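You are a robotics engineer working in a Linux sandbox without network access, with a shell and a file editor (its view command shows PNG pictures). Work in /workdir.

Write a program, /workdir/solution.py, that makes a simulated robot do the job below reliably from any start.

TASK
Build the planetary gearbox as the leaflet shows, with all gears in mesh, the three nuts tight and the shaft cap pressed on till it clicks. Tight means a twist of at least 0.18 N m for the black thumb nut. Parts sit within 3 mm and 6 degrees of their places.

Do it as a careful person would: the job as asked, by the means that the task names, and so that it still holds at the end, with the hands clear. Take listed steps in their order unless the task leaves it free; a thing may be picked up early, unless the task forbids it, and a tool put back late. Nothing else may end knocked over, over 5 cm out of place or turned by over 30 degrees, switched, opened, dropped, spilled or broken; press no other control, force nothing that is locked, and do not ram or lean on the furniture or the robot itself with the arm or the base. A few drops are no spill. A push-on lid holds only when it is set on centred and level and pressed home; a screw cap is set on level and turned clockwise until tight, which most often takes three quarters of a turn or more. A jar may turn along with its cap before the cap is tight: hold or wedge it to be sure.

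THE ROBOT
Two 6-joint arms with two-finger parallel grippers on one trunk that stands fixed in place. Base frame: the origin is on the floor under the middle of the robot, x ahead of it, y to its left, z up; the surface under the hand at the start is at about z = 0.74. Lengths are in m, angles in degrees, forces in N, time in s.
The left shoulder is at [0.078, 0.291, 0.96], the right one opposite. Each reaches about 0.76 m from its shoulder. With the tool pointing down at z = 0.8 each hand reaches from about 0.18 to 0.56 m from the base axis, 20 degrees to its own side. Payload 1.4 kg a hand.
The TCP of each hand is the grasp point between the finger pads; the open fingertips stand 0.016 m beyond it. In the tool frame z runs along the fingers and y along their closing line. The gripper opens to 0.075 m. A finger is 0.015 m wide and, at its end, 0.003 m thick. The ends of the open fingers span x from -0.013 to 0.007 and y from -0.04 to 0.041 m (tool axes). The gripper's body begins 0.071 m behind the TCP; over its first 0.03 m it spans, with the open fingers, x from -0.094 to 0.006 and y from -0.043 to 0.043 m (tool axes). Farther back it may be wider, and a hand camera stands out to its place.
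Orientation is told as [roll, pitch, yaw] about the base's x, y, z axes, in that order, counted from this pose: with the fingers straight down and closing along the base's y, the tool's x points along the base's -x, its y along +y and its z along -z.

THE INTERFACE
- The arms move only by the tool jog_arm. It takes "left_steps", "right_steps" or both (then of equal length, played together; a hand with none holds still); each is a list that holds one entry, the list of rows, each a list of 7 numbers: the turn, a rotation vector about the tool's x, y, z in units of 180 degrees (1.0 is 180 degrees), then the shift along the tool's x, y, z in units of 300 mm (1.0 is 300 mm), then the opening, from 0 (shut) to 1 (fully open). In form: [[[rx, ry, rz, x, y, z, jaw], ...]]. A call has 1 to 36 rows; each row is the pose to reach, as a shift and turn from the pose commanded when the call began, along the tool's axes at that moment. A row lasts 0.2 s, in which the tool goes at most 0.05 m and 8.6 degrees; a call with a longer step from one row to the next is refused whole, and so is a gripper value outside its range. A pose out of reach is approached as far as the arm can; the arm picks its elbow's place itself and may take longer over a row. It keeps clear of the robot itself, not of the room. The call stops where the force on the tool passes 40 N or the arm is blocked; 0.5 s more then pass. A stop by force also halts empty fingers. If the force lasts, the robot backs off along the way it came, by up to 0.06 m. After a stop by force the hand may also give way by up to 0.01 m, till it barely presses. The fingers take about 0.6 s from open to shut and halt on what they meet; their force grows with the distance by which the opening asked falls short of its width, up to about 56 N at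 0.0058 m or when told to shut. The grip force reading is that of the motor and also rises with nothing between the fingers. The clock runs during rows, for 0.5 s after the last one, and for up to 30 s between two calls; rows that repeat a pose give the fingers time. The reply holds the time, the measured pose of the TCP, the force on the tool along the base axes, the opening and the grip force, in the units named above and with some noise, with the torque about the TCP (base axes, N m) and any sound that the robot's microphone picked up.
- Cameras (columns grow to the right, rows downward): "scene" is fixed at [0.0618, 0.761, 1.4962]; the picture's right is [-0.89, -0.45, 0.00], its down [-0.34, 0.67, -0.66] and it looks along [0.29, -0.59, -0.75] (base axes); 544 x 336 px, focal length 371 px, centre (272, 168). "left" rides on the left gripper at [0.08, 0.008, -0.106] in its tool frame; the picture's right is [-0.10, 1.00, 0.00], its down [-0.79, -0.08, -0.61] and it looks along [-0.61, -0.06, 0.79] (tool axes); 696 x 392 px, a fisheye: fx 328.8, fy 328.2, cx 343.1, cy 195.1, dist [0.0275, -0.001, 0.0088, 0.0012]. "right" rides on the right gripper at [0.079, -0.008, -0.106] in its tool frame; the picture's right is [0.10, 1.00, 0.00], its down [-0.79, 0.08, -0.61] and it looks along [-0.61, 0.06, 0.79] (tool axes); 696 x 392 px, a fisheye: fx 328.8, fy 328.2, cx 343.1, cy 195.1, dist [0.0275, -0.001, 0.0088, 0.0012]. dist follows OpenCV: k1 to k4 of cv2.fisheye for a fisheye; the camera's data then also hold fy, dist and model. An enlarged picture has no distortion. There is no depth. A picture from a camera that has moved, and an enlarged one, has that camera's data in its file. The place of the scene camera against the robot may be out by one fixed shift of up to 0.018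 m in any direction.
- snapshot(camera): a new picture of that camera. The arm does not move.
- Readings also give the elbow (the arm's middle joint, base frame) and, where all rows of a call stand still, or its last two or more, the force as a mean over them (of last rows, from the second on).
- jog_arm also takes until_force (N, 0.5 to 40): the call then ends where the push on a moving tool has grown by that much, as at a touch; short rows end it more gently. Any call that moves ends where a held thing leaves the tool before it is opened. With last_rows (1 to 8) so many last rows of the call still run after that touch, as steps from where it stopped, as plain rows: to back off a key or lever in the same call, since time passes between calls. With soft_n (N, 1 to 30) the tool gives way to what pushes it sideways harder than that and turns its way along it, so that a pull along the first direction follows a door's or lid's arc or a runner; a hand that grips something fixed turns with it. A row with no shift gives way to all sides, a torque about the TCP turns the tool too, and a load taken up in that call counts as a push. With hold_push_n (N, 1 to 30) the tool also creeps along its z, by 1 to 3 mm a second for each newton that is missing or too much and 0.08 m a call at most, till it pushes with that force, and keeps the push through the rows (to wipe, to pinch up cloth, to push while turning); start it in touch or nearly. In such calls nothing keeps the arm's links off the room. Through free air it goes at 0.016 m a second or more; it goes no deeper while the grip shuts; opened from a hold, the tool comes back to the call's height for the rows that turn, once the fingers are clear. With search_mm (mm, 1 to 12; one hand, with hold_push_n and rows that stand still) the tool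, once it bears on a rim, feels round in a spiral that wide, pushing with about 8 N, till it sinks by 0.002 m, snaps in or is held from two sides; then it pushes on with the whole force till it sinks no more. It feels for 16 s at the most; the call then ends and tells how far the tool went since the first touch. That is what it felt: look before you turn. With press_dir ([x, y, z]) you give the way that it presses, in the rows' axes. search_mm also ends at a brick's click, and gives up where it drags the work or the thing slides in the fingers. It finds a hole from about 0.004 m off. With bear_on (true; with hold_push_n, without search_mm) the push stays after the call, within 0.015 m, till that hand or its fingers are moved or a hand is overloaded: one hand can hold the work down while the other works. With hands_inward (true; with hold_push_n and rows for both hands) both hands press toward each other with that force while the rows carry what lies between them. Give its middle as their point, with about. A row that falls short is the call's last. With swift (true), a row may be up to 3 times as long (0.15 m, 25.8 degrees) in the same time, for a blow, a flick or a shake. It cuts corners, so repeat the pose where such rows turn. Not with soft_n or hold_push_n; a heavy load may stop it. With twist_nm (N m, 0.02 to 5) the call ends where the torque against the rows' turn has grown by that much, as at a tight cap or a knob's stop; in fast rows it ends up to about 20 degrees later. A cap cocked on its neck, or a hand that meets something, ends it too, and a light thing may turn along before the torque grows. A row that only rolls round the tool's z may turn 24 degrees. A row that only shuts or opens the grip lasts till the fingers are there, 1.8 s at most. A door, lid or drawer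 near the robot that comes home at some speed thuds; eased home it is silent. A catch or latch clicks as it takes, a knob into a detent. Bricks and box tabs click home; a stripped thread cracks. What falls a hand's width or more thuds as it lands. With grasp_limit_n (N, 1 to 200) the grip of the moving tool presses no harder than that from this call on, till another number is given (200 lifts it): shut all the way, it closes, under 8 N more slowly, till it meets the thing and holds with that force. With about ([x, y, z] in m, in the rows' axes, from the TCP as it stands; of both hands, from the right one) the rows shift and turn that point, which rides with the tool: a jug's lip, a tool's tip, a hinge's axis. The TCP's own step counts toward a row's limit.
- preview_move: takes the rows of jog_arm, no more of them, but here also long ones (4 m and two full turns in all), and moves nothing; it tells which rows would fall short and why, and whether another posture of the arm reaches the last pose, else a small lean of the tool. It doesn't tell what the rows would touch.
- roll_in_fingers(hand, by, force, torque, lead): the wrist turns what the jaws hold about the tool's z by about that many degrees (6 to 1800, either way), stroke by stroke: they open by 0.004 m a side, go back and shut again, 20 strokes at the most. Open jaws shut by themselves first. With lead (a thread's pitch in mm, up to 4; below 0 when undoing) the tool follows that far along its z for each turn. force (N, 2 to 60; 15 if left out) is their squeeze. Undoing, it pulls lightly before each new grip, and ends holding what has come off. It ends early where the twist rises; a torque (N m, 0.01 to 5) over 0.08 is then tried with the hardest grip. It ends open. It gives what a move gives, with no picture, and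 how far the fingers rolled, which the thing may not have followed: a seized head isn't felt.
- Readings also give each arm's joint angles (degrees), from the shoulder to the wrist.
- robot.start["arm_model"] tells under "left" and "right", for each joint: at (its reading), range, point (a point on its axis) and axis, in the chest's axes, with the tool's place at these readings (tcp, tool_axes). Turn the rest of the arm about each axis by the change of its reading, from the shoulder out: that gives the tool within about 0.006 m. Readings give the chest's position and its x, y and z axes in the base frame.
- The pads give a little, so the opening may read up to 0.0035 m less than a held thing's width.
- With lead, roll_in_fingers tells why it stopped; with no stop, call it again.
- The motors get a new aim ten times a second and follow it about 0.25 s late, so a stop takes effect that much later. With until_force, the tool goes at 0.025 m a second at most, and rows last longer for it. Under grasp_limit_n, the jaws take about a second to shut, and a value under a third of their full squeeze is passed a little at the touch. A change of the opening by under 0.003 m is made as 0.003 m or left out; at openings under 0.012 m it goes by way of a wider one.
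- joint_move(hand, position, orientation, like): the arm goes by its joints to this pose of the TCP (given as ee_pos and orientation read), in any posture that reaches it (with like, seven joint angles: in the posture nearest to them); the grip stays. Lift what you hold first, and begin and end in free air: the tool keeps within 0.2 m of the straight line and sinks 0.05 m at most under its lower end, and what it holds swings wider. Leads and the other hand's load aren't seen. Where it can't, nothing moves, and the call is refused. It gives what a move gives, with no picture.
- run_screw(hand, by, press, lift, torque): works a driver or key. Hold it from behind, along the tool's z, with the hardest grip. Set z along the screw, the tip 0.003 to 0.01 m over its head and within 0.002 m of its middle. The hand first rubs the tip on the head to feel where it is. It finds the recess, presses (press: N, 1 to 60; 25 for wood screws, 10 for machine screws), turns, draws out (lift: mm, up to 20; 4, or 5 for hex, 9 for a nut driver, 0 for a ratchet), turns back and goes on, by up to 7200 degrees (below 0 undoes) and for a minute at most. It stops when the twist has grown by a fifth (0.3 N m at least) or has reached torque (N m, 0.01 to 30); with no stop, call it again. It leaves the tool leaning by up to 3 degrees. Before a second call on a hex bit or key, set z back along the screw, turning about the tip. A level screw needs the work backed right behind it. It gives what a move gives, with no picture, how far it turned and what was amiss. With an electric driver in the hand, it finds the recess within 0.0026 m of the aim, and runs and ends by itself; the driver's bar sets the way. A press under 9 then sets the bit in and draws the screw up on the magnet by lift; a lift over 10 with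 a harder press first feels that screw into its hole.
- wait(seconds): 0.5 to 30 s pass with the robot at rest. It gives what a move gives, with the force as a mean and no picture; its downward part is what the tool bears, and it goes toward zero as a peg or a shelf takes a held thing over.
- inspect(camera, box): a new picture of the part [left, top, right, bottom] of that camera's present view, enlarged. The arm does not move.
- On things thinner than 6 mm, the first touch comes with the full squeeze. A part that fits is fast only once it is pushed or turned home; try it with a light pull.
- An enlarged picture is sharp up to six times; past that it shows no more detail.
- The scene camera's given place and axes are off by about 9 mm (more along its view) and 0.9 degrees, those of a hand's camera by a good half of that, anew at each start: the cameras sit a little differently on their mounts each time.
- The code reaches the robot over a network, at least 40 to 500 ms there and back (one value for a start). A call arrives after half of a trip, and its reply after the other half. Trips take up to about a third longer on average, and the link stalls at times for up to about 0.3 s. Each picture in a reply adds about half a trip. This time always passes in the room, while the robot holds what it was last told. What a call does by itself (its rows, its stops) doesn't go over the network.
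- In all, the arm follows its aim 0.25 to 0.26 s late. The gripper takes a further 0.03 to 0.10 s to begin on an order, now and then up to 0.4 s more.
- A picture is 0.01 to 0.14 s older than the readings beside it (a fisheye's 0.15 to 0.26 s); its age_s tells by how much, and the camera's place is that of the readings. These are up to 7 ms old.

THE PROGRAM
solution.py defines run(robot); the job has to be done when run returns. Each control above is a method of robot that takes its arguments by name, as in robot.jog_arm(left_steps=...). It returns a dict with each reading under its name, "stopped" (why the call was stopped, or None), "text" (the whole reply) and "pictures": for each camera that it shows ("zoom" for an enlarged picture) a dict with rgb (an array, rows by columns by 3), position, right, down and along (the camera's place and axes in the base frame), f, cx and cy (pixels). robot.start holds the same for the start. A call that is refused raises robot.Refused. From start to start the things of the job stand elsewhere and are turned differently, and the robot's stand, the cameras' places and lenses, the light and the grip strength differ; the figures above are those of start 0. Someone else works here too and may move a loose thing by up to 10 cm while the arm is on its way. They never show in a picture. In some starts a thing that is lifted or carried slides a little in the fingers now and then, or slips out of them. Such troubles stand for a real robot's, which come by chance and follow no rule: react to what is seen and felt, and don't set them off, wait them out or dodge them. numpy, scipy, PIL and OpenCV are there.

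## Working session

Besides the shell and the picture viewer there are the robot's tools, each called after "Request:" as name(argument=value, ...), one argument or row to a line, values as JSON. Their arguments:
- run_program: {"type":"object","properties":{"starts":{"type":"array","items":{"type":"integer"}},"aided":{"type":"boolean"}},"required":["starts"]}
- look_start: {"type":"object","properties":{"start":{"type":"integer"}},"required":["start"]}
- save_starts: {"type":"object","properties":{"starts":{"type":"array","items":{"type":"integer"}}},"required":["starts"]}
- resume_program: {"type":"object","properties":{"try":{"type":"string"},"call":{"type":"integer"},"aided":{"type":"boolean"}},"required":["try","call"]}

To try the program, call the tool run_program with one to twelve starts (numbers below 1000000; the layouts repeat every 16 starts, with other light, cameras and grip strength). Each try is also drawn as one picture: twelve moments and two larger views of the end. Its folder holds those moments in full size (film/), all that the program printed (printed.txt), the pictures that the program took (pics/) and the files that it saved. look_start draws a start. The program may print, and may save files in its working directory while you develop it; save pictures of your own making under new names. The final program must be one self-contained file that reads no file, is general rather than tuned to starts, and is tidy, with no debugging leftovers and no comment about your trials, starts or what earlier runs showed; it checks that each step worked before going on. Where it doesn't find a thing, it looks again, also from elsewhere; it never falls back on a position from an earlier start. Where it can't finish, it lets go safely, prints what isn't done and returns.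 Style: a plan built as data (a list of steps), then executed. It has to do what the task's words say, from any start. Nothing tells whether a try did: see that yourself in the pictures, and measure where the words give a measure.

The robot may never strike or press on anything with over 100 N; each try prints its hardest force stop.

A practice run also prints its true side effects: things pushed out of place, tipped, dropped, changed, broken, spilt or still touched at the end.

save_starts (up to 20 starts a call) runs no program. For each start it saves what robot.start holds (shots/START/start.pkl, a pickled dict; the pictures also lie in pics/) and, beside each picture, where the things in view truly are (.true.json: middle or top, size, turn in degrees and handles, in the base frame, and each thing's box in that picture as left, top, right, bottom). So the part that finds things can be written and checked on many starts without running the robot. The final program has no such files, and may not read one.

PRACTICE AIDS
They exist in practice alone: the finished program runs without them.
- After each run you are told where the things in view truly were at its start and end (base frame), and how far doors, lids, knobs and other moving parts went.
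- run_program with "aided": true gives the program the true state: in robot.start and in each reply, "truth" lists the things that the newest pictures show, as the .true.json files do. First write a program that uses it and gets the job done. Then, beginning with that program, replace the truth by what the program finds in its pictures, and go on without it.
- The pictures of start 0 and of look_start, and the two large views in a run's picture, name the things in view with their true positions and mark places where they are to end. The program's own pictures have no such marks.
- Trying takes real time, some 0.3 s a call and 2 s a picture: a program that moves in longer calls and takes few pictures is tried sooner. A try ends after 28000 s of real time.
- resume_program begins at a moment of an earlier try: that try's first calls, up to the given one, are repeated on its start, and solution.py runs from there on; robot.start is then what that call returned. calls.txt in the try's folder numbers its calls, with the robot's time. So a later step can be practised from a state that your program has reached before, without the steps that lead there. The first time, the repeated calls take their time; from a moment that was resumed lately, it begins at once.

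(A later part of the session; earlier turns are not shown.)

```bash
cd /workdir && cat src/d_fit.py src/e_hand.py
```

```text
# ------------------------------------------------------------------ fitting shapes to pictures


class View:
    """A picture without distortion, and the camera's pose when it was taken."""

    def __init__(self, rgb, f, cx, cy, camera):
        self.rgb = np.asarray(rgb, np.float32)
        self.f, self.centre, self.camera = f, np.array([cx, cy]), camera
        grey = self.rgb.mean(2, keepdims=True)
        scale = 1 / max(np.percentile(grey, 85), 40)
        self.signal = cv2.GaussianBlur(np.dstack([grey, self.rgb - grey]) * scale, (0, 0), 1.0)
        self.fields = {}

    def project(self, points):
        p = apply(inverse(self.camera), points)
        return self.f * p[..., :2] / np.maximum(p[..., 2:], 1) + self.centre

    def ray(self, pixel):
        return self.camera[:3, :3] @ np.r_[(np.asarray(pixel) - self.centre) / self.f, 1]

    def on_level(self, pixel, z):
        ray, eye = self.ray(pixel), self.camera[:3, 3]
        return eye + ray * (z - eye[2]) / ray[2]

    def inside(self, pixels, margin=4):
        return ((pixels > margin) & (pixels < np.array(self.rgb.shape[1::-1]) - 1 - margin)).all(-1)

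    def scale_at(self, point):
        """Pixels to the millimetre."""
        return self.f / apply(inverse(self.camera), point)[2]

    def directions(self, shrink):
        """Edge directions (as doubled angles) of the picture made smaller, fading with weak contrast."""
        if shrink not in self.fields:
            small = cv2.GaussianBlur(self.signal, (0, 0), 0.5 * shrink)[::shrink, ::shrink]
            gx, gy = (cv2.Sobel(small, cv2.CV_32F, *d, scale=1 / 8) for d in ((1, 0), (0, 1)))
            c, s = (gx * gx - gy * gy).sum(2), 2 * (gx * gy).sum(2)
            strength = np.hypot(c, s)
            fade = 1 / (np.sqrt(strength + 1e-9) * (np.sqrt(strength) + 0.03))
            self.fields[shrink] = [cv2.GaussianBlur(a * fade, (0, 0), 0.7) for a in (c, s)]
        return self.fields[shrink]


class Outline:
    """The edges of a posed shape that a view should show, less those that other bodies hide."""

    def __init__(self, view, shape, at, others=()):
        eye = view.camera[:3, 3]
        rows = shape.edges(apply(inverse(at), eye))
        world = apply(at, rows[:, :3])
        keep = view.inside(view.project(world))
        for other, other_at in others:
            k = np.flatnonzero(keep)
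            keep[k] = ~other.hides(apply(inverse(other_at), world[k]), apply(inverse(other_at), eye))
        self.view, rows = view, rows[keep]
        self.points, self.along, self.away, self.tone = rows[:, :3], rows[:, 3:6], rows[:, 6:9], rows[:, 10]
        self.weight = np.where(rows[:, 9] > 0, 1.0, 0.35)
        self.place(at)

    def place(self, at):
        self.pixels = self.view.project(apply(at, self.points))
        along, away = (self.view.project(apply(at, self.points + 0.05 * d)) - self.pixels for d in (self.along, self.away))
        self.normals = np.c_[along[:, 1], -along[:, 0]] / (norm(along)[:, None] + 1e-9)
        self.normals *= np.where((away * self.normals).sum(1) < 0, -1, 1)[:, None]

    def slopes(self, at):
        """How far each edge moves across itself, in pixels, for each unit of a nudge of the pose."""
        columns = [self.view.project(apply(nudged(at, 0.01 * e), self.points)) - self.pixels for e in np.eye(6)]
        return np.stack([(c * self.normals).sum(1) for c in columns], 1) / 0.01

    def agreement(self, padded, shrink, span):
        """How well the edges' directions agree with the picture's for every shift of up to span cells."""
        cells = np.round(np.clip(self.pixels, 0, np.array(self.view.rgb.shape[1::-1]) - 1 - shrink) / shrink).astype(int)
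        low, size = cells.min(0), np.ptp(cells, axis=0) + 1
        nx, ny = self.normals.T
        total = 0
        for field, value in zip(padded, (nx * nx - ny * ny, 2 * nx * ny)):
            stencil = np.zeros(size[::-1], np.float32)
            np.add.at(stencil, tuple((cells - low).T[::-1]), value * self.weight / self.weight.sum())
            window = field[low[1] + 1:low[1] + size[1] + 2 * span + 1, low[0] + 1:low[0] + size[0] + 2 * span + 1]
            total = total + cv2.matchTemplate(window, stencil, cv2.TM_CCORR)
        return total

    def peaks(self, reach):
        """Edges of the picture within reach across each edge of the shape: their offsets and strengths."""
        s = np.arange(-reach - 2, reach + 3, dtype=np.float32)
        at = self.pixels[:, None] + s[None, :, None] * self.normals[:, None]
        side = self.normals[:, None, ::-1] * [1.5, -1.5]
        strip = sum(cv2.remap(self.view.signal, (at + k * side).astype(np.float32), None, cv2.INTER_LINEAR,
                              borderMode=cv2.BORDER_REPLICATE) for k in (-1, 0, 1)) / 3
        change = (strip[:, 2:] - strip[:, :-2]) / 2
        g = norm(change)
        a, b, c = g[:, :-2], g[:, 1:-1], g[:, 2:]
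        offset = s[2:-2] + 0.5 * (a - c) / np.minimum(a - 2 * b + c, -1e-9)
        peak = (b >= a) & (b > c)
        strength = np.where(peak, b * b / (b * b + 0.015 ** 2) * (b / b.max(1, keepdims=True).clip(1e-6)) ** 0.5, 0)
        wrong_way = change[:, 1:-1, 0] * self.tone[:, None] > 0
        return np.where(peak, offset, 0), np.where(wrong_way, 0.15 * strength, strength)


class Fit:
    """A pose found in a view, its spread (covariance of a nudge), and the share of edges that agree."""

    def __init__(self, at, spread, score, count):
        self.at, self.spread, self.score, self.count = at, spread, score, count


def spread_of(shift, turn):
    return np.diag(np.r_[np.broadcast_to(shift, 3), np.broadcast_to(turn, 3)].astype(float) ** 2)


def match(offsets, strengths, width):
    """For each edge the offset that it is drawn to, and how sure that is."""
    likely = strengths * np.exp(-0.5 * (offsets / width) ** 2)
    best = likely.argmax(1)[:, None]
    top = np.take_along_axis(likely, best, 1)[:, 0]
    return np.take_along_axis(offsets, best, 1)[:, 0], top * top / (likely.sum(1) + 0.1)


def refine(view, shape, at, prior, spread, others=(), reach=1.5):
    """Pulls a shape's edges onto the picture's from within reach (mm), weighed against a prior pose."""
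    firm = np.linalg.inv(spread)
    scale = view.scale_at(at[:3, 3])
    for width in np.geomspace(max(reach * scale, 2.0), max(0.12 * scale, 0.9), 5):
        outline = Outline(view, shape, at, others)
        count = len(outline.points)
        if count < 20:
            return Fit(prior, spread, 0.0, count)
        for _ in range(3):
            offsets, strengths = outline.peaks(int(2.5 * width + 2))
            offset, sure = match(offsets, strengths, width)
            own_axes = np.kron(np.eye(2), at[:3, :3].T @ prior[:3, :3])
            slopes = outline.slopes(at) @ own_axes
            weight = sure * outline.weight / (0.1 * scale + 0.3) ** 2 * min(0.25, 60 / count)
            information = slopes.T @ (slopes * weight[:, None]) + firm
            step = np.linalg.solve(information, slopes.T @ (weight * offset) - firm @ difference(at, prior))
            at = nudged(at, own_axes @ step)
            outline.place(at)
    near = (strengths * (np.abs(offsets) < max(1.5, 0.25 * scale))).max(1)
    return Fit(at, np.linalg.inv(information), (near * outline.weight).sum() / outline.weight.sum(), count)


def search(view, shape, at, reach, yaws=(0,), others=(), keep=3, depth=0.0):
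    """The likeliest poses among shifts across (reach) and along (depth) the line of sight and turns about the axis."""
    scale = view.scale_at(at[:3, 3])
    shrink = max(1, int(round(scale * np.clip(shape.radius / 30, 0.45, 1.3))))
    span = int(np.ceil(reach * scale / shrink))
    padded = [np.pad(a, span + 1) for a in view.directions(shrink)]
    ray = at[:3, 3] - view.camera[:3, 3]
    step = 1.5 * shrink / scale / shape.radius
    count = int(depth / norm(ray) / step + 0.5)
    found = []
    for yaw in yaws:
        outline = Outline(view, shape, at @ upright((0, 0, 0), yaw), others)
        for farther in step * np.arange(-count, count + 1) if len(outline.points) >= 20 else ():
            trial = shifted(at @ upright((0, 0, 0), yaw), farther * ray)
            outline.place(trial)
            total = outline.agreement(padded, shrink, span)
            tops = np.argwhere(total == cv2.dilate(total, np.ones((7, 7))))
            for y, x in sorted(tops, key=lambda t: -total[tuple(t)])[:keep]:
                across = np.array([x - span, y - span]) * shrink / scale
                found.append((total[y, x], yaw, across, shifted(trial, view.camera[:3, :2] @ across * (1 + farther))))
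    chosen = []
    for _, yaw, across, trial in sorted(found, key=lambda f: -f[0]):
        if len(chosen) < keep and not any(norm(across - a) < 3 and abs(wrap(yaw - y, shape.period or 360)) < 9
                                          for y, a, _ in chosen):
            chosen.append((yaw, across, trial))
    return [trial for _, _, trial in chosen]


def best_fit(view, shape, expected, spread, others=(), most=30.0):
    """The best fit within the spread of an expected pose, searching where that is wide."""
    across, ray = expected[:3, :3].T @ view.camera[:3, :2], apply(inverse(expected), view.camera[:3, 3])
    depth = 2 * np.sqrt(ray @ spread[:3, :3] @ ray) / norm(ray)
    reach = min(3 * np.sqrt(np.linalg.eigvalsh(across.T @ spread[:3, :3] @ across).max()), most)
    turn, step = min(3 * np.sqrt(spread[5, 5]), shape.period / 2), min(7.5, 150 / shape.radius)
    yaws = step * np.arange(-int(turn / step), int(turn / step) + 1)
    starts = [expected] if reach < 10 and turn < 20 else []
    if reach > 2.5 or len(yaws) > 1:
        starts += search(view, shape, expected, reach, yaws, others, 2, depth)
    firm = np.linalg.inv(spread)

    def merit(fit):
        step = difference(fit.at, expected)
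        return fit.score - 0.006 * step @ firm @ step

    fits = [refine(view, shape, at, expected, spread, others, 1.2 + shape.radius * reach / 1200) for at in starts]
    return max(fits, key=merit, default=Fit(expected, spread, 0.0, 0))
# ------------------------------------------------------------------ the hand (tool frame, mm)

JAW = 75.0


class Block:
    """A convex solid."""

    def __init__(self, corners):
        self.corners = np.array(list(corners), float)
        self.planes = np.unique(ConvexHull(self.corners).equations.round(4), axis=0)

    def crossing(self, p, direction, margin):
        """The t at which the lines p + t * direction enter and leave this solid, grown by a margin."""
        rate = direction @ self.planes[:, :3].T
        rate = np.where(np.abs(rate) < 1e-9, 1e-9, rate)
        t = (margin - self.planes[:, 3] - p @ self.planes[:, :3].T) / rate
        return np.where(rate < 0, t, -np.inf).max(1), np.where(rate > 0, t, np.inf).min(1)

    def hides(self, p, eye):
        enter, leave = self.crossing(p, eye - p, 0.8)
        return (leave > np.maximum(enter, 0)) & (enter < 1)


def box(xs, ys, zs):
    return Block(itertools.product(xs, ys, zs))


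FINGER_LEVELS = [(16, 5, -5, 2.2), (0, 7, -21, 4.7), (-30, 8, -53, 15.5), (-47, 8, -90, 23), (-56, 8, -94, 27)]
FINGER = [Block((x, y, z) for z, front, back, thickness in pair for x in (front, back) for y in (0, thickness))
          for pair in zip(FINGER_LEVELS, FINGER_LEVELS[1:])]
PALM = box((-96, 8), (-64, 64), (-105, -55))
CAMERA_AND_WRIST = [box((66, 106), (-26, 26), (-140, -95)), box((-80, 66), (-34, 34), (-200, -105))]


def hand_blocks(tool, gap):
    """The blocks of the fingers and the palm, each with its pose."""
    sides = [tool @ pose((0, sign * gap / 2, 0), np.diag([1, sign, 1])) for sign in (1, -1)]
    return [(block, side) for side in sides for block in FINGER] + [(PALM, tool)]


def headroom(tool, gap, points, margin):
    """By how much the hand has to stay above a pose if it is to come straight down clear of the points."""
    points = points[norm(points[:, :2] - tool[:2, 3]) < 190]
    need = 0.0
    for block, at in hand_blocks(tool, gap) + [(block, tool) for block in CAMERA_AND_WRIST]:
        corners = apply(at, block.corners)
        near = ((points > corners.min(0) - 2 * margin).all(1) & (points[:, :2] < corners.max(0)[:2] + 2 * margin).all(1))
        if near.any():
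            enter, leave = block.crossing(apply(inverse(at), points[near]), -at[2, :3], margin)
            need = max(need, leave[leave > enter].max(initial=0))
    return need


def lowest_point(tool, gap):
    blocks = hand_blocks(tool, gap) + [(block, shifted(tool, -15 * UP)) for block in CAMERA_AND_WRIST]
    return min(apply(at, block.corners)[:, 2].min() for block, at in blocks)


class Fingertips:
    """The outline of the open fingers' ends as the hand's own camera sees it; it is fitted like a shape."""
    radius = 40.0
    LINES = [((7, 6.7, -10), (7, 4.5, 0), (0, 1, 0)), ((7, 4.5, 0), (7, 1.9, 13), (0, 1, 0)),  # from, to, direction away
             ((4.5, 2.0, 16), (4.5, 0, 15.7), (-1, 0, 1)), ((3.5, 0, 15.7), (-5, 0, 15.7), (0, -1, 0)),
             ((-5.5, 0, 15.4), (-19.5, 0, 0.5), (0, -1, 0))]

    def __init__(self, gap):
        rows = []
        for sign, (a, b, away) in itertools.product((1, -1), np.array(self.LINES)):
            a, b, away = np.array([a + (0, gap / 2, 0), b + (0, gap / 2, 0), away]) * (1, sign, 1)
            rows += [[*(a + t * (b - a)), *((b - a) / norm(b - a)), *away, 1, -1] for t in np.linspace(0.1, 0.9, 16)]
        self.rows = np.array(rows)
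        self.period = 360

    def edges(self, eye):
        return self.rows


def attitude(yaw, tilt, bank=0.0):
    """The tool's axes with the fingers down, turned by yaw, their tips swung ahead by tilt and aside by bank."""
    return Rotation.from_euler("xyz", [bank, -tilt, yaw], degrees=True).as_matrix() @ np.diag([-1.0, 1.0, -1.0])


def angles_of(tool):
    bank, pitch, yaw = Rotation.from_matrix(tool[:3, :3] @ np.diag([-1.0, 1.0, -1.0])).as_euler("xyz", degrees=True)
    return np.array([yaw, -pitch, bank])
```

```bash
cd /workdir && cat src/f_arm.py src/g_spots.py
```

```text
# ------------------------------------------------------------------ what is believed of the arms and the parts


class Trouble(Exception):
    """A step didn't go as meant."""


class Belief:
    """One Gaussian over all the small corrections: the arms' errors and the places of the parts."""

    def __init__(self):
        self.mean, self.spread = np.zeros(0), np.zeros((0, 0))

    def add(self, sigmas):
        slot = np.arange(len(sigmas)) + len(self.mean)
        self.mean = np.r_[self.mean, np.zeros(len(sigmas))]
        self.spread = block_diag(self.spread, np.diag(np.square(sigmas)))
        return slot

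    def renew(self, slot, sigmas, kept=0.0):
        """Forgets all but a share of what was known of some corrections."""
        self.mean[slot] *= kept
        self.spread[slot] *= kept
        self.spread[:, slot] *= kept
        self.loosen(slot, np.sqrt(1 - kept ** 2) * np.asarray(sigmas))

    def loosen(self, slot, sigmas):
        self.spread[slot, slot] += np.square(sigmas)

    def derive(self, slot, slopes, sigmas):
        """Makes some corrections stand for a linear function of all of them, and then some."""
        change = np.eye(len(self.mean))
        change[slot] = slopes
        self.mean[slot], self.spread = 0, change @ self.spread @ change.T
        self.loosen(slot, sigmas)

    def slopes(self, seen, slots):
        """How the pose that the function seen returns is nudged by each correction."""
        now, slopes = seen(), np.zeros((6, len(self.mean)))
        for k in set(slots):
            self.mean[k] += 1e-3
            slopes[:, k] = difference(seen(), now) / 1e-3
            self.mean[k] -= 1e-3
        return slopes

    def absorb(self, slopes, before, step, after):
        """Takes in that a pose, expected with the spread before, lay a step away with the spread after."""
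        gain = self.spread @ slopes.T @ np.linalg.inv(before)
        self.mean += gain @ step
        self.spread -= gain @ (before - after) @ gain.T
        self.spread = (self.spread + self.spread.T) / 2


class Body:
    """A part, at a pose that is told from what it rests on: the room, another part or a hand."""

    def __init__(self, belief, kind):
        self.belief, self.kind, self.shape = belief, kind, SHAPES[kind]
        self.slot = belief.add(np.zeros(6))
        self.parent, self.anchor = None, pose()
        self.met, self.seat, self.wound = False, None, 0.0  # whether it was ever seen, where it sits, degrees screwed on

    def attach(self, parent, at, sigmas):
        self.parent, self.anchor = parent, inverse(parent.at()) @ at if parent else at
        self.belief.renew(self.slot, sigmas)

    def gripped(self, arm, centre, sigmas):
        """Passes into a hand, whose fingers push a point of the part into the middle between them."""
        slopes = self.belief.slopes(lambda: inverse(arm.at()) @ self.at(), [*arm.slots(), *self.slots()])
        held = inverse(arm.at()) @ self.at()
        closing = held[1, :3]
        slopes[:3] -= np.outer(closing, closing @ slopes[:3])
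        self.parent, self.anchor = arm, shifted(held, (0, -apply(held, centre)[1], 0))
        self.belief.derive(self.slot, slopes, sigmas)

    def local(self):
        return nudged(self.anchor, self.belief.mean[self.slot])

    def at(self):
        return self.parent.at() @ self.local() if self.parent else self.local()

    def slots(self):
        return [*self.slot, *(self.parent.slots() if self.parent else ())]


# ------------------------------------------------------------------ the arms

UPPER_ARM, FOREARM, WRIST, ELBOW_OFFSET = 264.0, 252.3, 73.9, 13.75
TOOL_FROM_WRIST = np.array([44.0, 0.0, 166.4])
ARM_ERRORS = [8, 8, 5, 1, 1, 0.5, 0.3, 0.6, 0.6, 2.5, 1.5, 3, 1.5, 1.5]  # footing, joint zeros, sag of the wrist
MOUNT_ERRORS = [4.5, 4.5, 7, 0.5, 0.5, 0.5]
JOINT_PLAY = [0.08, 0.04, 0.05, 0.08, 0.08, 0.1]
ELBOW_STEP = 8.0  # degrees a row
PICTURE_AGE = 0.3  # s


def unit(degrees, a, b):
    return np.cos(np.radians(degrees)) * a + np.sin(np.radians(degrees)) * b


def arccos(value):
    return np.degrees(np.arccos(np.clip(value, -1, 1)))


def arctan(y, x):
    return np.degrees(np.arctan2(y, x))


def camera_of(picture):
    axes = Rotation.from_matrix(np.c_[picture["right"], picture["down"], picture["along"]])
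    return pose(1000 * np.asarray(picture["position"]), axes.as_matrix())


class Arm:
    """An arm that is told true poses; it commands the readings that its learnt errors call for."""

    def __init__(self, robot, side, belief):
        self.robot, self.side, self.belief = robot, side, belief
        self.sign = 1 if side == "left" else -1
        self.shoulder = 1000 * np.array(robot.start["chest position"]) + (60, 300 * self.sign, 0)
        self.errors, self.mount_error, self.play = (belief.add(s) for s in (ARM_ERRORS, MOUNT_ERRORS, JOINT_PLAY))
        self.heard = []
        self.read(robot.wait(seconds=0.5))
        self.lens = robot.snapshot(camera=side)["pictures"][side]
        self.mount = inverse(self.reading) @ camera_of(self.lens)
        self.command, self.trim, self.opening = self.reading, np.zeros(3), JAW
        self.load, self.grip, self.adrift = None, None, False

    def read(self, reply):
        bank, pitch, yaw = reply[self.side + "_orientation"]
        self.reading = pose(1000 * np.array(reply[self.side + "_ee_pos"]), attitude(yaw, -pitch, bank))
        self.gap = 1000 * reply[self.side + "_finger_gap"]
        self.force = np.array(reply[self.side + "_contact_force"])
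        self.torque = np.array(reply[self.side + "_wrist_torque"])
        self.heard += [line for line in reply["text"].splitlines() if line.startswith("heard")]

    def posture(self, tool):
        """The bend of elbow and wrist and the roll for a reading of the tool, and each joint's point and axis."""
        x, _, z = tool[:3, :3].T
        wrist = apply(tool, -TOOL_FROM_WRIST)
        out = (wrist - self.shoulder) * (1, 1, 0)
        out /= norm(out)
        across = np.array([-out[1], out[0], 0])
        pitch = arctan(z @ out, z[2]) % 360
        shoulder, knuckle = self.shoulder + 20 * out, wrist - WRIST * unit(pitch, UP, out)
        span = knuckle - shoulder
        bend = arccos((span @ span - UPPER_ARM ** 2 - FOREARM ** 2) / (2 * UPPER_ARM * FOREARM))
        rise = arctan(span @ out, span[2]) - arccos((UPPER_ARM ** 2 + span @ span - FOREARM ** 2) / (2 * UPPER_ARM * norm(span)))
        swing = unit(pitch + 90, UP, out)
        roll = arctan(x @ np.cross(z, swing), x @ swing)
        axes = [(self.shoulder, UP), (shoulder, across), (shoulder + UPPER_ARM * unit(rise, UP, out), across),
                (knuckle, across), (wrist, swing), (wrist, z)]
        return (bend, pitch - rise - bend - ELBOW_OFFSET, roll), axes

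    def true(self, reading):
        """Where the tool really is at a reading."""
        errors = self.belief.mean[self.errors]
        _, axes = self.posture(reading)
        weight_at = apply(reading, (-44, 0, -96))
        sag = [errors[12 + k] * np.cross(weight_at - point, -0.009 * UP) @ axis for k, (point, axis) in enumerate(axes[3:5])]
        turns = errors[6:12] + self.belief.mean[self.play] + [0, 0, 0, *sag, 0]
        for (point, axis), turn in zip(axes[::-1], turns[::-1]):
            reading = turned(reading, axis * turn, point)
        return shifted(turned(reading, errors[3:6], self.shoulder), errors[:3])

    def reading_for(self, tool, rounds=3):
        reading = tool
        for _ in range(rounds):
            reading = reading @ inverse(self.true(reading)) @ tool
        return reading

    def ease(self, tool):
        """Degrees to spare before a joint's limit at a true pose; below zero it is out of reach."""
        reading = self.reading_for(tool, 1)
        (bend, pitch, roll), _ = self.posture(reading)
        if reading[0, 3] < 170:
            return -90.0
        return min(bend - 14, 148 - bend, 86 - abs(pitch), 115 - abs(roll))

    def at(self):
        return self.true(self.reading)

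    def slots(self):
        return [*self.errors, *self.play]

    def camera(self):
        return self.at() @ nudged(self.mount, self.belief.mean[self.mount_error])

    def bearing(self, point):
        return arctan(*(point - self.shoulder)[1::-1])

    def aim(self):
        """The true pose that was last asked for."""
        return self.true(shifted(self.command, -self.trim))

    def make_up_for_lag(self):
        """Aims the next moves off to the side by most of the lag that the arm shows in free air."""
        self.trim = self.trim + 0.7 * (self.command[:3, 3] - self.trim - self.reading[:3, 3]) * (1, 1, 0)

    def take_bearings(self):
        """After a stop, the pose that is commanded is unknown until the arm hangs in free air."""
        if self.adrift or norm(difference(self.reading, self.command)) > 14:
            self.command, self.trim, self.adrift = self.reading, np.zeros(3), False

    def holds(self, width):
        return 0.85 * width - 3 < self.gap < 1.1 * width + 2

    def follow(self, path, rest=1, **options):
        """Goes through true poses and openings of the fingers, one a row, and returns the last reply."""
        start, reading, aims = self.reading, self.command, []
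        for entry in [*path, *path[-1:] * rest]:
            if np.isscalar(entry):
                self.opening = float(np.clip(entry, 0, JAW))
            else:
                reading = shifted(self.reading_for(entry), self.trim)
            aims.append((reading, self.opening))
        while aims:
            steps = [(difference(reading, self.command), opening) for reading, opening in aims[:36]]
            count = next((k for k, (step, _) in enumerate(steps) if norm(step[3:]) > 168), len(steps))
            rows = [[*step[3:] / 180, *step[:3] / 300, opening / JAW] for step, opening in steps[:count]]
            reply = self.robot.jog_arm(**{self.side + "_steps": [rows]}, **options)
            self.read(reply)
            self.command, aims = (self.reading, []) if reply["stopped"] else (aims[count - 1][0], aims[count:])
            self.adrift |= bool(reply["stopped"])
        self.belief.renew(self.play, JOINT_PLAY, 0.85 * np.exp(-norm(difference(self.reading, start)) / 100))
        if self.load and self.opening == 0 and self.gap < 0.85 * self.grip.width - 3:
            raise Trouble(f"the {self.load.kind} has slipped from the fingers")
        return reply

    def line(self, start, end, stride, swing):
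        """Poses from start to end, at most a stride (mm) and a swing (degrees) apart."""
        a, b = angles_of(start), angles_of(end)
        for angles, tool in ((a, start), (b, end)):
            angles[0] = self.bearing(tool[:3, 3]) + wrap(angles[0] - self.bearing(tool[:3, 3]))

        def between(share):
            return pose(start[:3, 3] + share * (end[:3, 3] - start[:3, 3]), attitude(*(a + share * (b - a))))

        shares = np.linspace(0, 1, 9)
        bends = np.diff([self.posture(between(share))[0][0] for share in shares])
        rows = np.maximum(max(norm(end[:3, 3] - start[:3, 3]) / stride, norm(b - a) / swing) / 8, np.abs(bends) / ELBOW_STEP)
        ends = np.linspace(0, rows.sum(), int(rows.sum()) + 2)[1:]
        return [between(share) for share in np.interp(ends, np.r_[0, rows.cumsum()], shares)]

    def move(self, *stations, stride=30.0, swing=7.0, dwell=1, **options):
        """Goes in straight lines through some poses, dwelling at each for some rows."""
        path, here = [], self.aim()
        for station in stations:
            if norm(difference(station, here)) > 0.5 or (station is stations[-1] and not path):
                path += [*path[-1:] * dwell, *self.line(here, station, stride, swing)]
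                here = station
        return self.follow(path, **options)

    def set_opening(self, opening):
        self.follow([opening], rest=0)

    def pixels(self, points):
        """Where points show in the fisheye's picture."""
        seen = apply(inverse(self.camera()), points)
        aside = norm(seen[..., :2]) + 1e-9
        angle = np.arctan2(aside, seen[..., 2])
        angle = angle * np.polyval([*self.lens["dist"][::-1], 1], angle ** 2)
        return (angle / aside)[..., None] * seen[..., :2] * (self.lens["f"], self.lens["fy"]) + (self.lens["cx"], self.lens["cy"])

    def picture(self, control, name, **options):
        """A picture that was exposed with the arm at rest."""
        for _ in range(3):
            time.sleep(PICTURE_AGE)
            picture = control(camera=self.side, **options)["pictures"][name]
            before, self.reading = self.reading, camera_of(picture) @ inverse(self.mount)
            dlog("     crept", difference(self.reading, before))
            if norm(difference(self.reading, before)) < 1.5:
                break
        return picture

    def overview(self):
        return self.picture(self.robot.snapshot, self.side)["rgb"]

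    def look(self, point, radius):
        """An enlarged picture of the ball round a point, or of the nearest that the camera sees."""
        size = np.array(self.lens["rgb"].shape[1::-1])
        half = np.clip(self.lens["f"] * np.arctan2(radius, norm(point - self.camera()[:3, 3])), 58, size[1] / 2)
        middle = np.clip(self.pixels(point), half, size - half)
        zoom = self.picture(self.robot.inspect, "zoom", box=[int(v) for v in (*(middle - half), *(middle + half))])
        return View(zoom["rgb"], zoom["f"], zoom["cx"], zoom["cy"], self.camera())
# ------------------------------------------------------------------ spotting things in wide pictures

TABLE = 740.0
HUES = {"red": (-25, 12), "orange": (9, 31), "yellow": (33, 66), "blue": (180, 225)}
CELL = 1.5
GROUND = np.stack(np.meshgrid(np.arange(170, 860, CELL), np.arange(-620, 760, CELL), [TABLE + 10], indexing="ij"), -1)[:, :, 0]


def disc(radius):
    return cv2.getStructuringElement(cv2.MORPH_ELLIPSE, (2 * int(radius) + 1,) * 2)


def outlines(mask):
    return cv2.findContours(mask, cv2.RETR_EXTERNAL, cv2.CHAIN_APPROX_SIMPLE)[0]


def colour_masks(rgb, scale, valid=Ellipsis):
    """Which pixels have each of the kit's colours; scale is in pixels to the millimetre."""
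    rgb = np.asarray(rgb, np.float32)
    hue, saturation, value = cv2.split(cv2.cvtColor(rgb, cv2.COLOR_RGB2HSV))
    palest = rgb.min(2)
    small = cv2.resize(palest, None, fx=0.25 / scale, fy=0.25 / scale, interpolation=cv2.INTER_AREA)
    backdrop = cv2.resize(cv2.medianBlur(small.astype(np.uint8), 15), palest.shape[::-1])
    level = np.percentile(value[valid], 80)
    masks = {name: (wrap(hue - (low + high) / 2) ** 2 < (high - low) ** 2 / 4) & (value > 0.25 * level)
             & (saturation > (0.45 if name == "blue" else 0.68)) for name, (low, high) in HUES.items()}
    masks["white"] = (palest > 1.2 * backdrop + 3) & (saturation < 0.42) & (value > 0.7 * level)
    masks["black"] = (value < 0.38 * level) & (saturation < 0.6)
    return masks


def has_its_colour(view, shape, at):
    """Whether a view shows the colour of a shape just inside its edges."""
    outline = Outline(view, shape, at)
    columns, rows = np.clip(view.project(apply(at, outline.points - outline.away)), 0, np.array(view.rgb.shape[1::-1]) - 1).astype(int).T
    hue, saturation, value = cv2.cvtColor(np.median(view.rgb[rows, columns], axis=0)[None, None], cv2.COLOR_RGB2HSV).ravel()
    value /= np.percentile(view.rgb.max(2), 80)
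    dlog("colour", shape.colour, "%.0f %.2f %.2f" % (hue, saturation, value))
    if shape.colour in HUES:
        low, high = HUES[shape.colour]
        return saturation > 0.35 and abs(wrap(hue - (low + high) / 2)) < (high - low) / 2 + 8
    return value < 0.6 if shape.colour == "black" else value > 0.6 and saturation < 0.47


class Overview:
    """A fisheye picture laid out on the table, as if seen from straight above."""

    def __init__(self, arm):
        wide = arm.overview()
        pixels = arm.pixels(GROUND).astype(np.float32)
        self.camera = arm.camera()
        self.rgb = cv2.remap(wide, pixels, None, cv2.INTER_LINEAR)
        coarse, eye = GROUND[::4, ::4], self.camera[:3, 3]
        hidden = np.any([block.hides(apply(inverse(at), coarse.reshape(-1, 3)), apply(inverse(at), eye))
                         for block, at in hand_blocks(arm.at(), arm.gap)], 0).reshape(coarse.shape[:2])
        hidden = cv2.resize(cv2.dilate(hidden.astype(np.uint8), disc(2)), GROUND.shape[1::-1]) > 0
        self.valid = (~hidden & (norm(GROUND - eye) < 620) & (pixels > 2).all(2) & (pixels < np.array(wide.shape[1::-1]) - 3).all(2)
                      & (norm(pixels - (arm.lens["cx"], arm.lens["cy"])) < 0.5 * wide.shape[1]))

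    def spots(self):
        """Patches in the kit's colours on plain ground: colour, width (mm) and place in the camera's frame."""
        masks = colour_masks(self.rgb, 1 / CELL, self.valid)
        coloured = cv2.dilate(np.any(list(masks.values()), 0).astype(np.uint8), disc(1)) > 0
        found = []
        for colour, mask in masks.items():
            mask = cv2.morphologyEx((mask & self.valid).astype(np.uint8), cv2.MORPH_CLOSE, disc(4 if colour == "black" else 2))
            cv2.drawContours(mask, outlines(mask), -1, 1, cv2.FILLED)
            for outline in outlines(cv2.morphologyEx(mask, cv2.MORPH_OPEN, disc(5 if colour == "black" else 1))):
                (column, row), radius = cv2.minEnclosingCircle(outline)
                fill = cv2.contourArea(cv2.convexHull(outline)) / (np.pi * radius ** 2)
                if not 9 < 2 * radius * CELL < 220 or fill < (0.3 if colour in HUES or radius * CELL > 18 else 0.45):
                    continue
                rim = np.clip(polar(radius + 4, np.arange(0, 360, 6)) + (row, column), 0, np.array(mask.shape) - 1)
                rim = tuple(rim.astype(int).T)
                if self.valid[rim].mean() > 0.5 and (radius * CELL > 55 or coloured[rim][self.valid[rim]].mean() < 0.3):
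                    found.append((colour, 2 * radius * CELL, apply(inverse(self.camera), GROUND[int(row), int(column)])))
        return found
```

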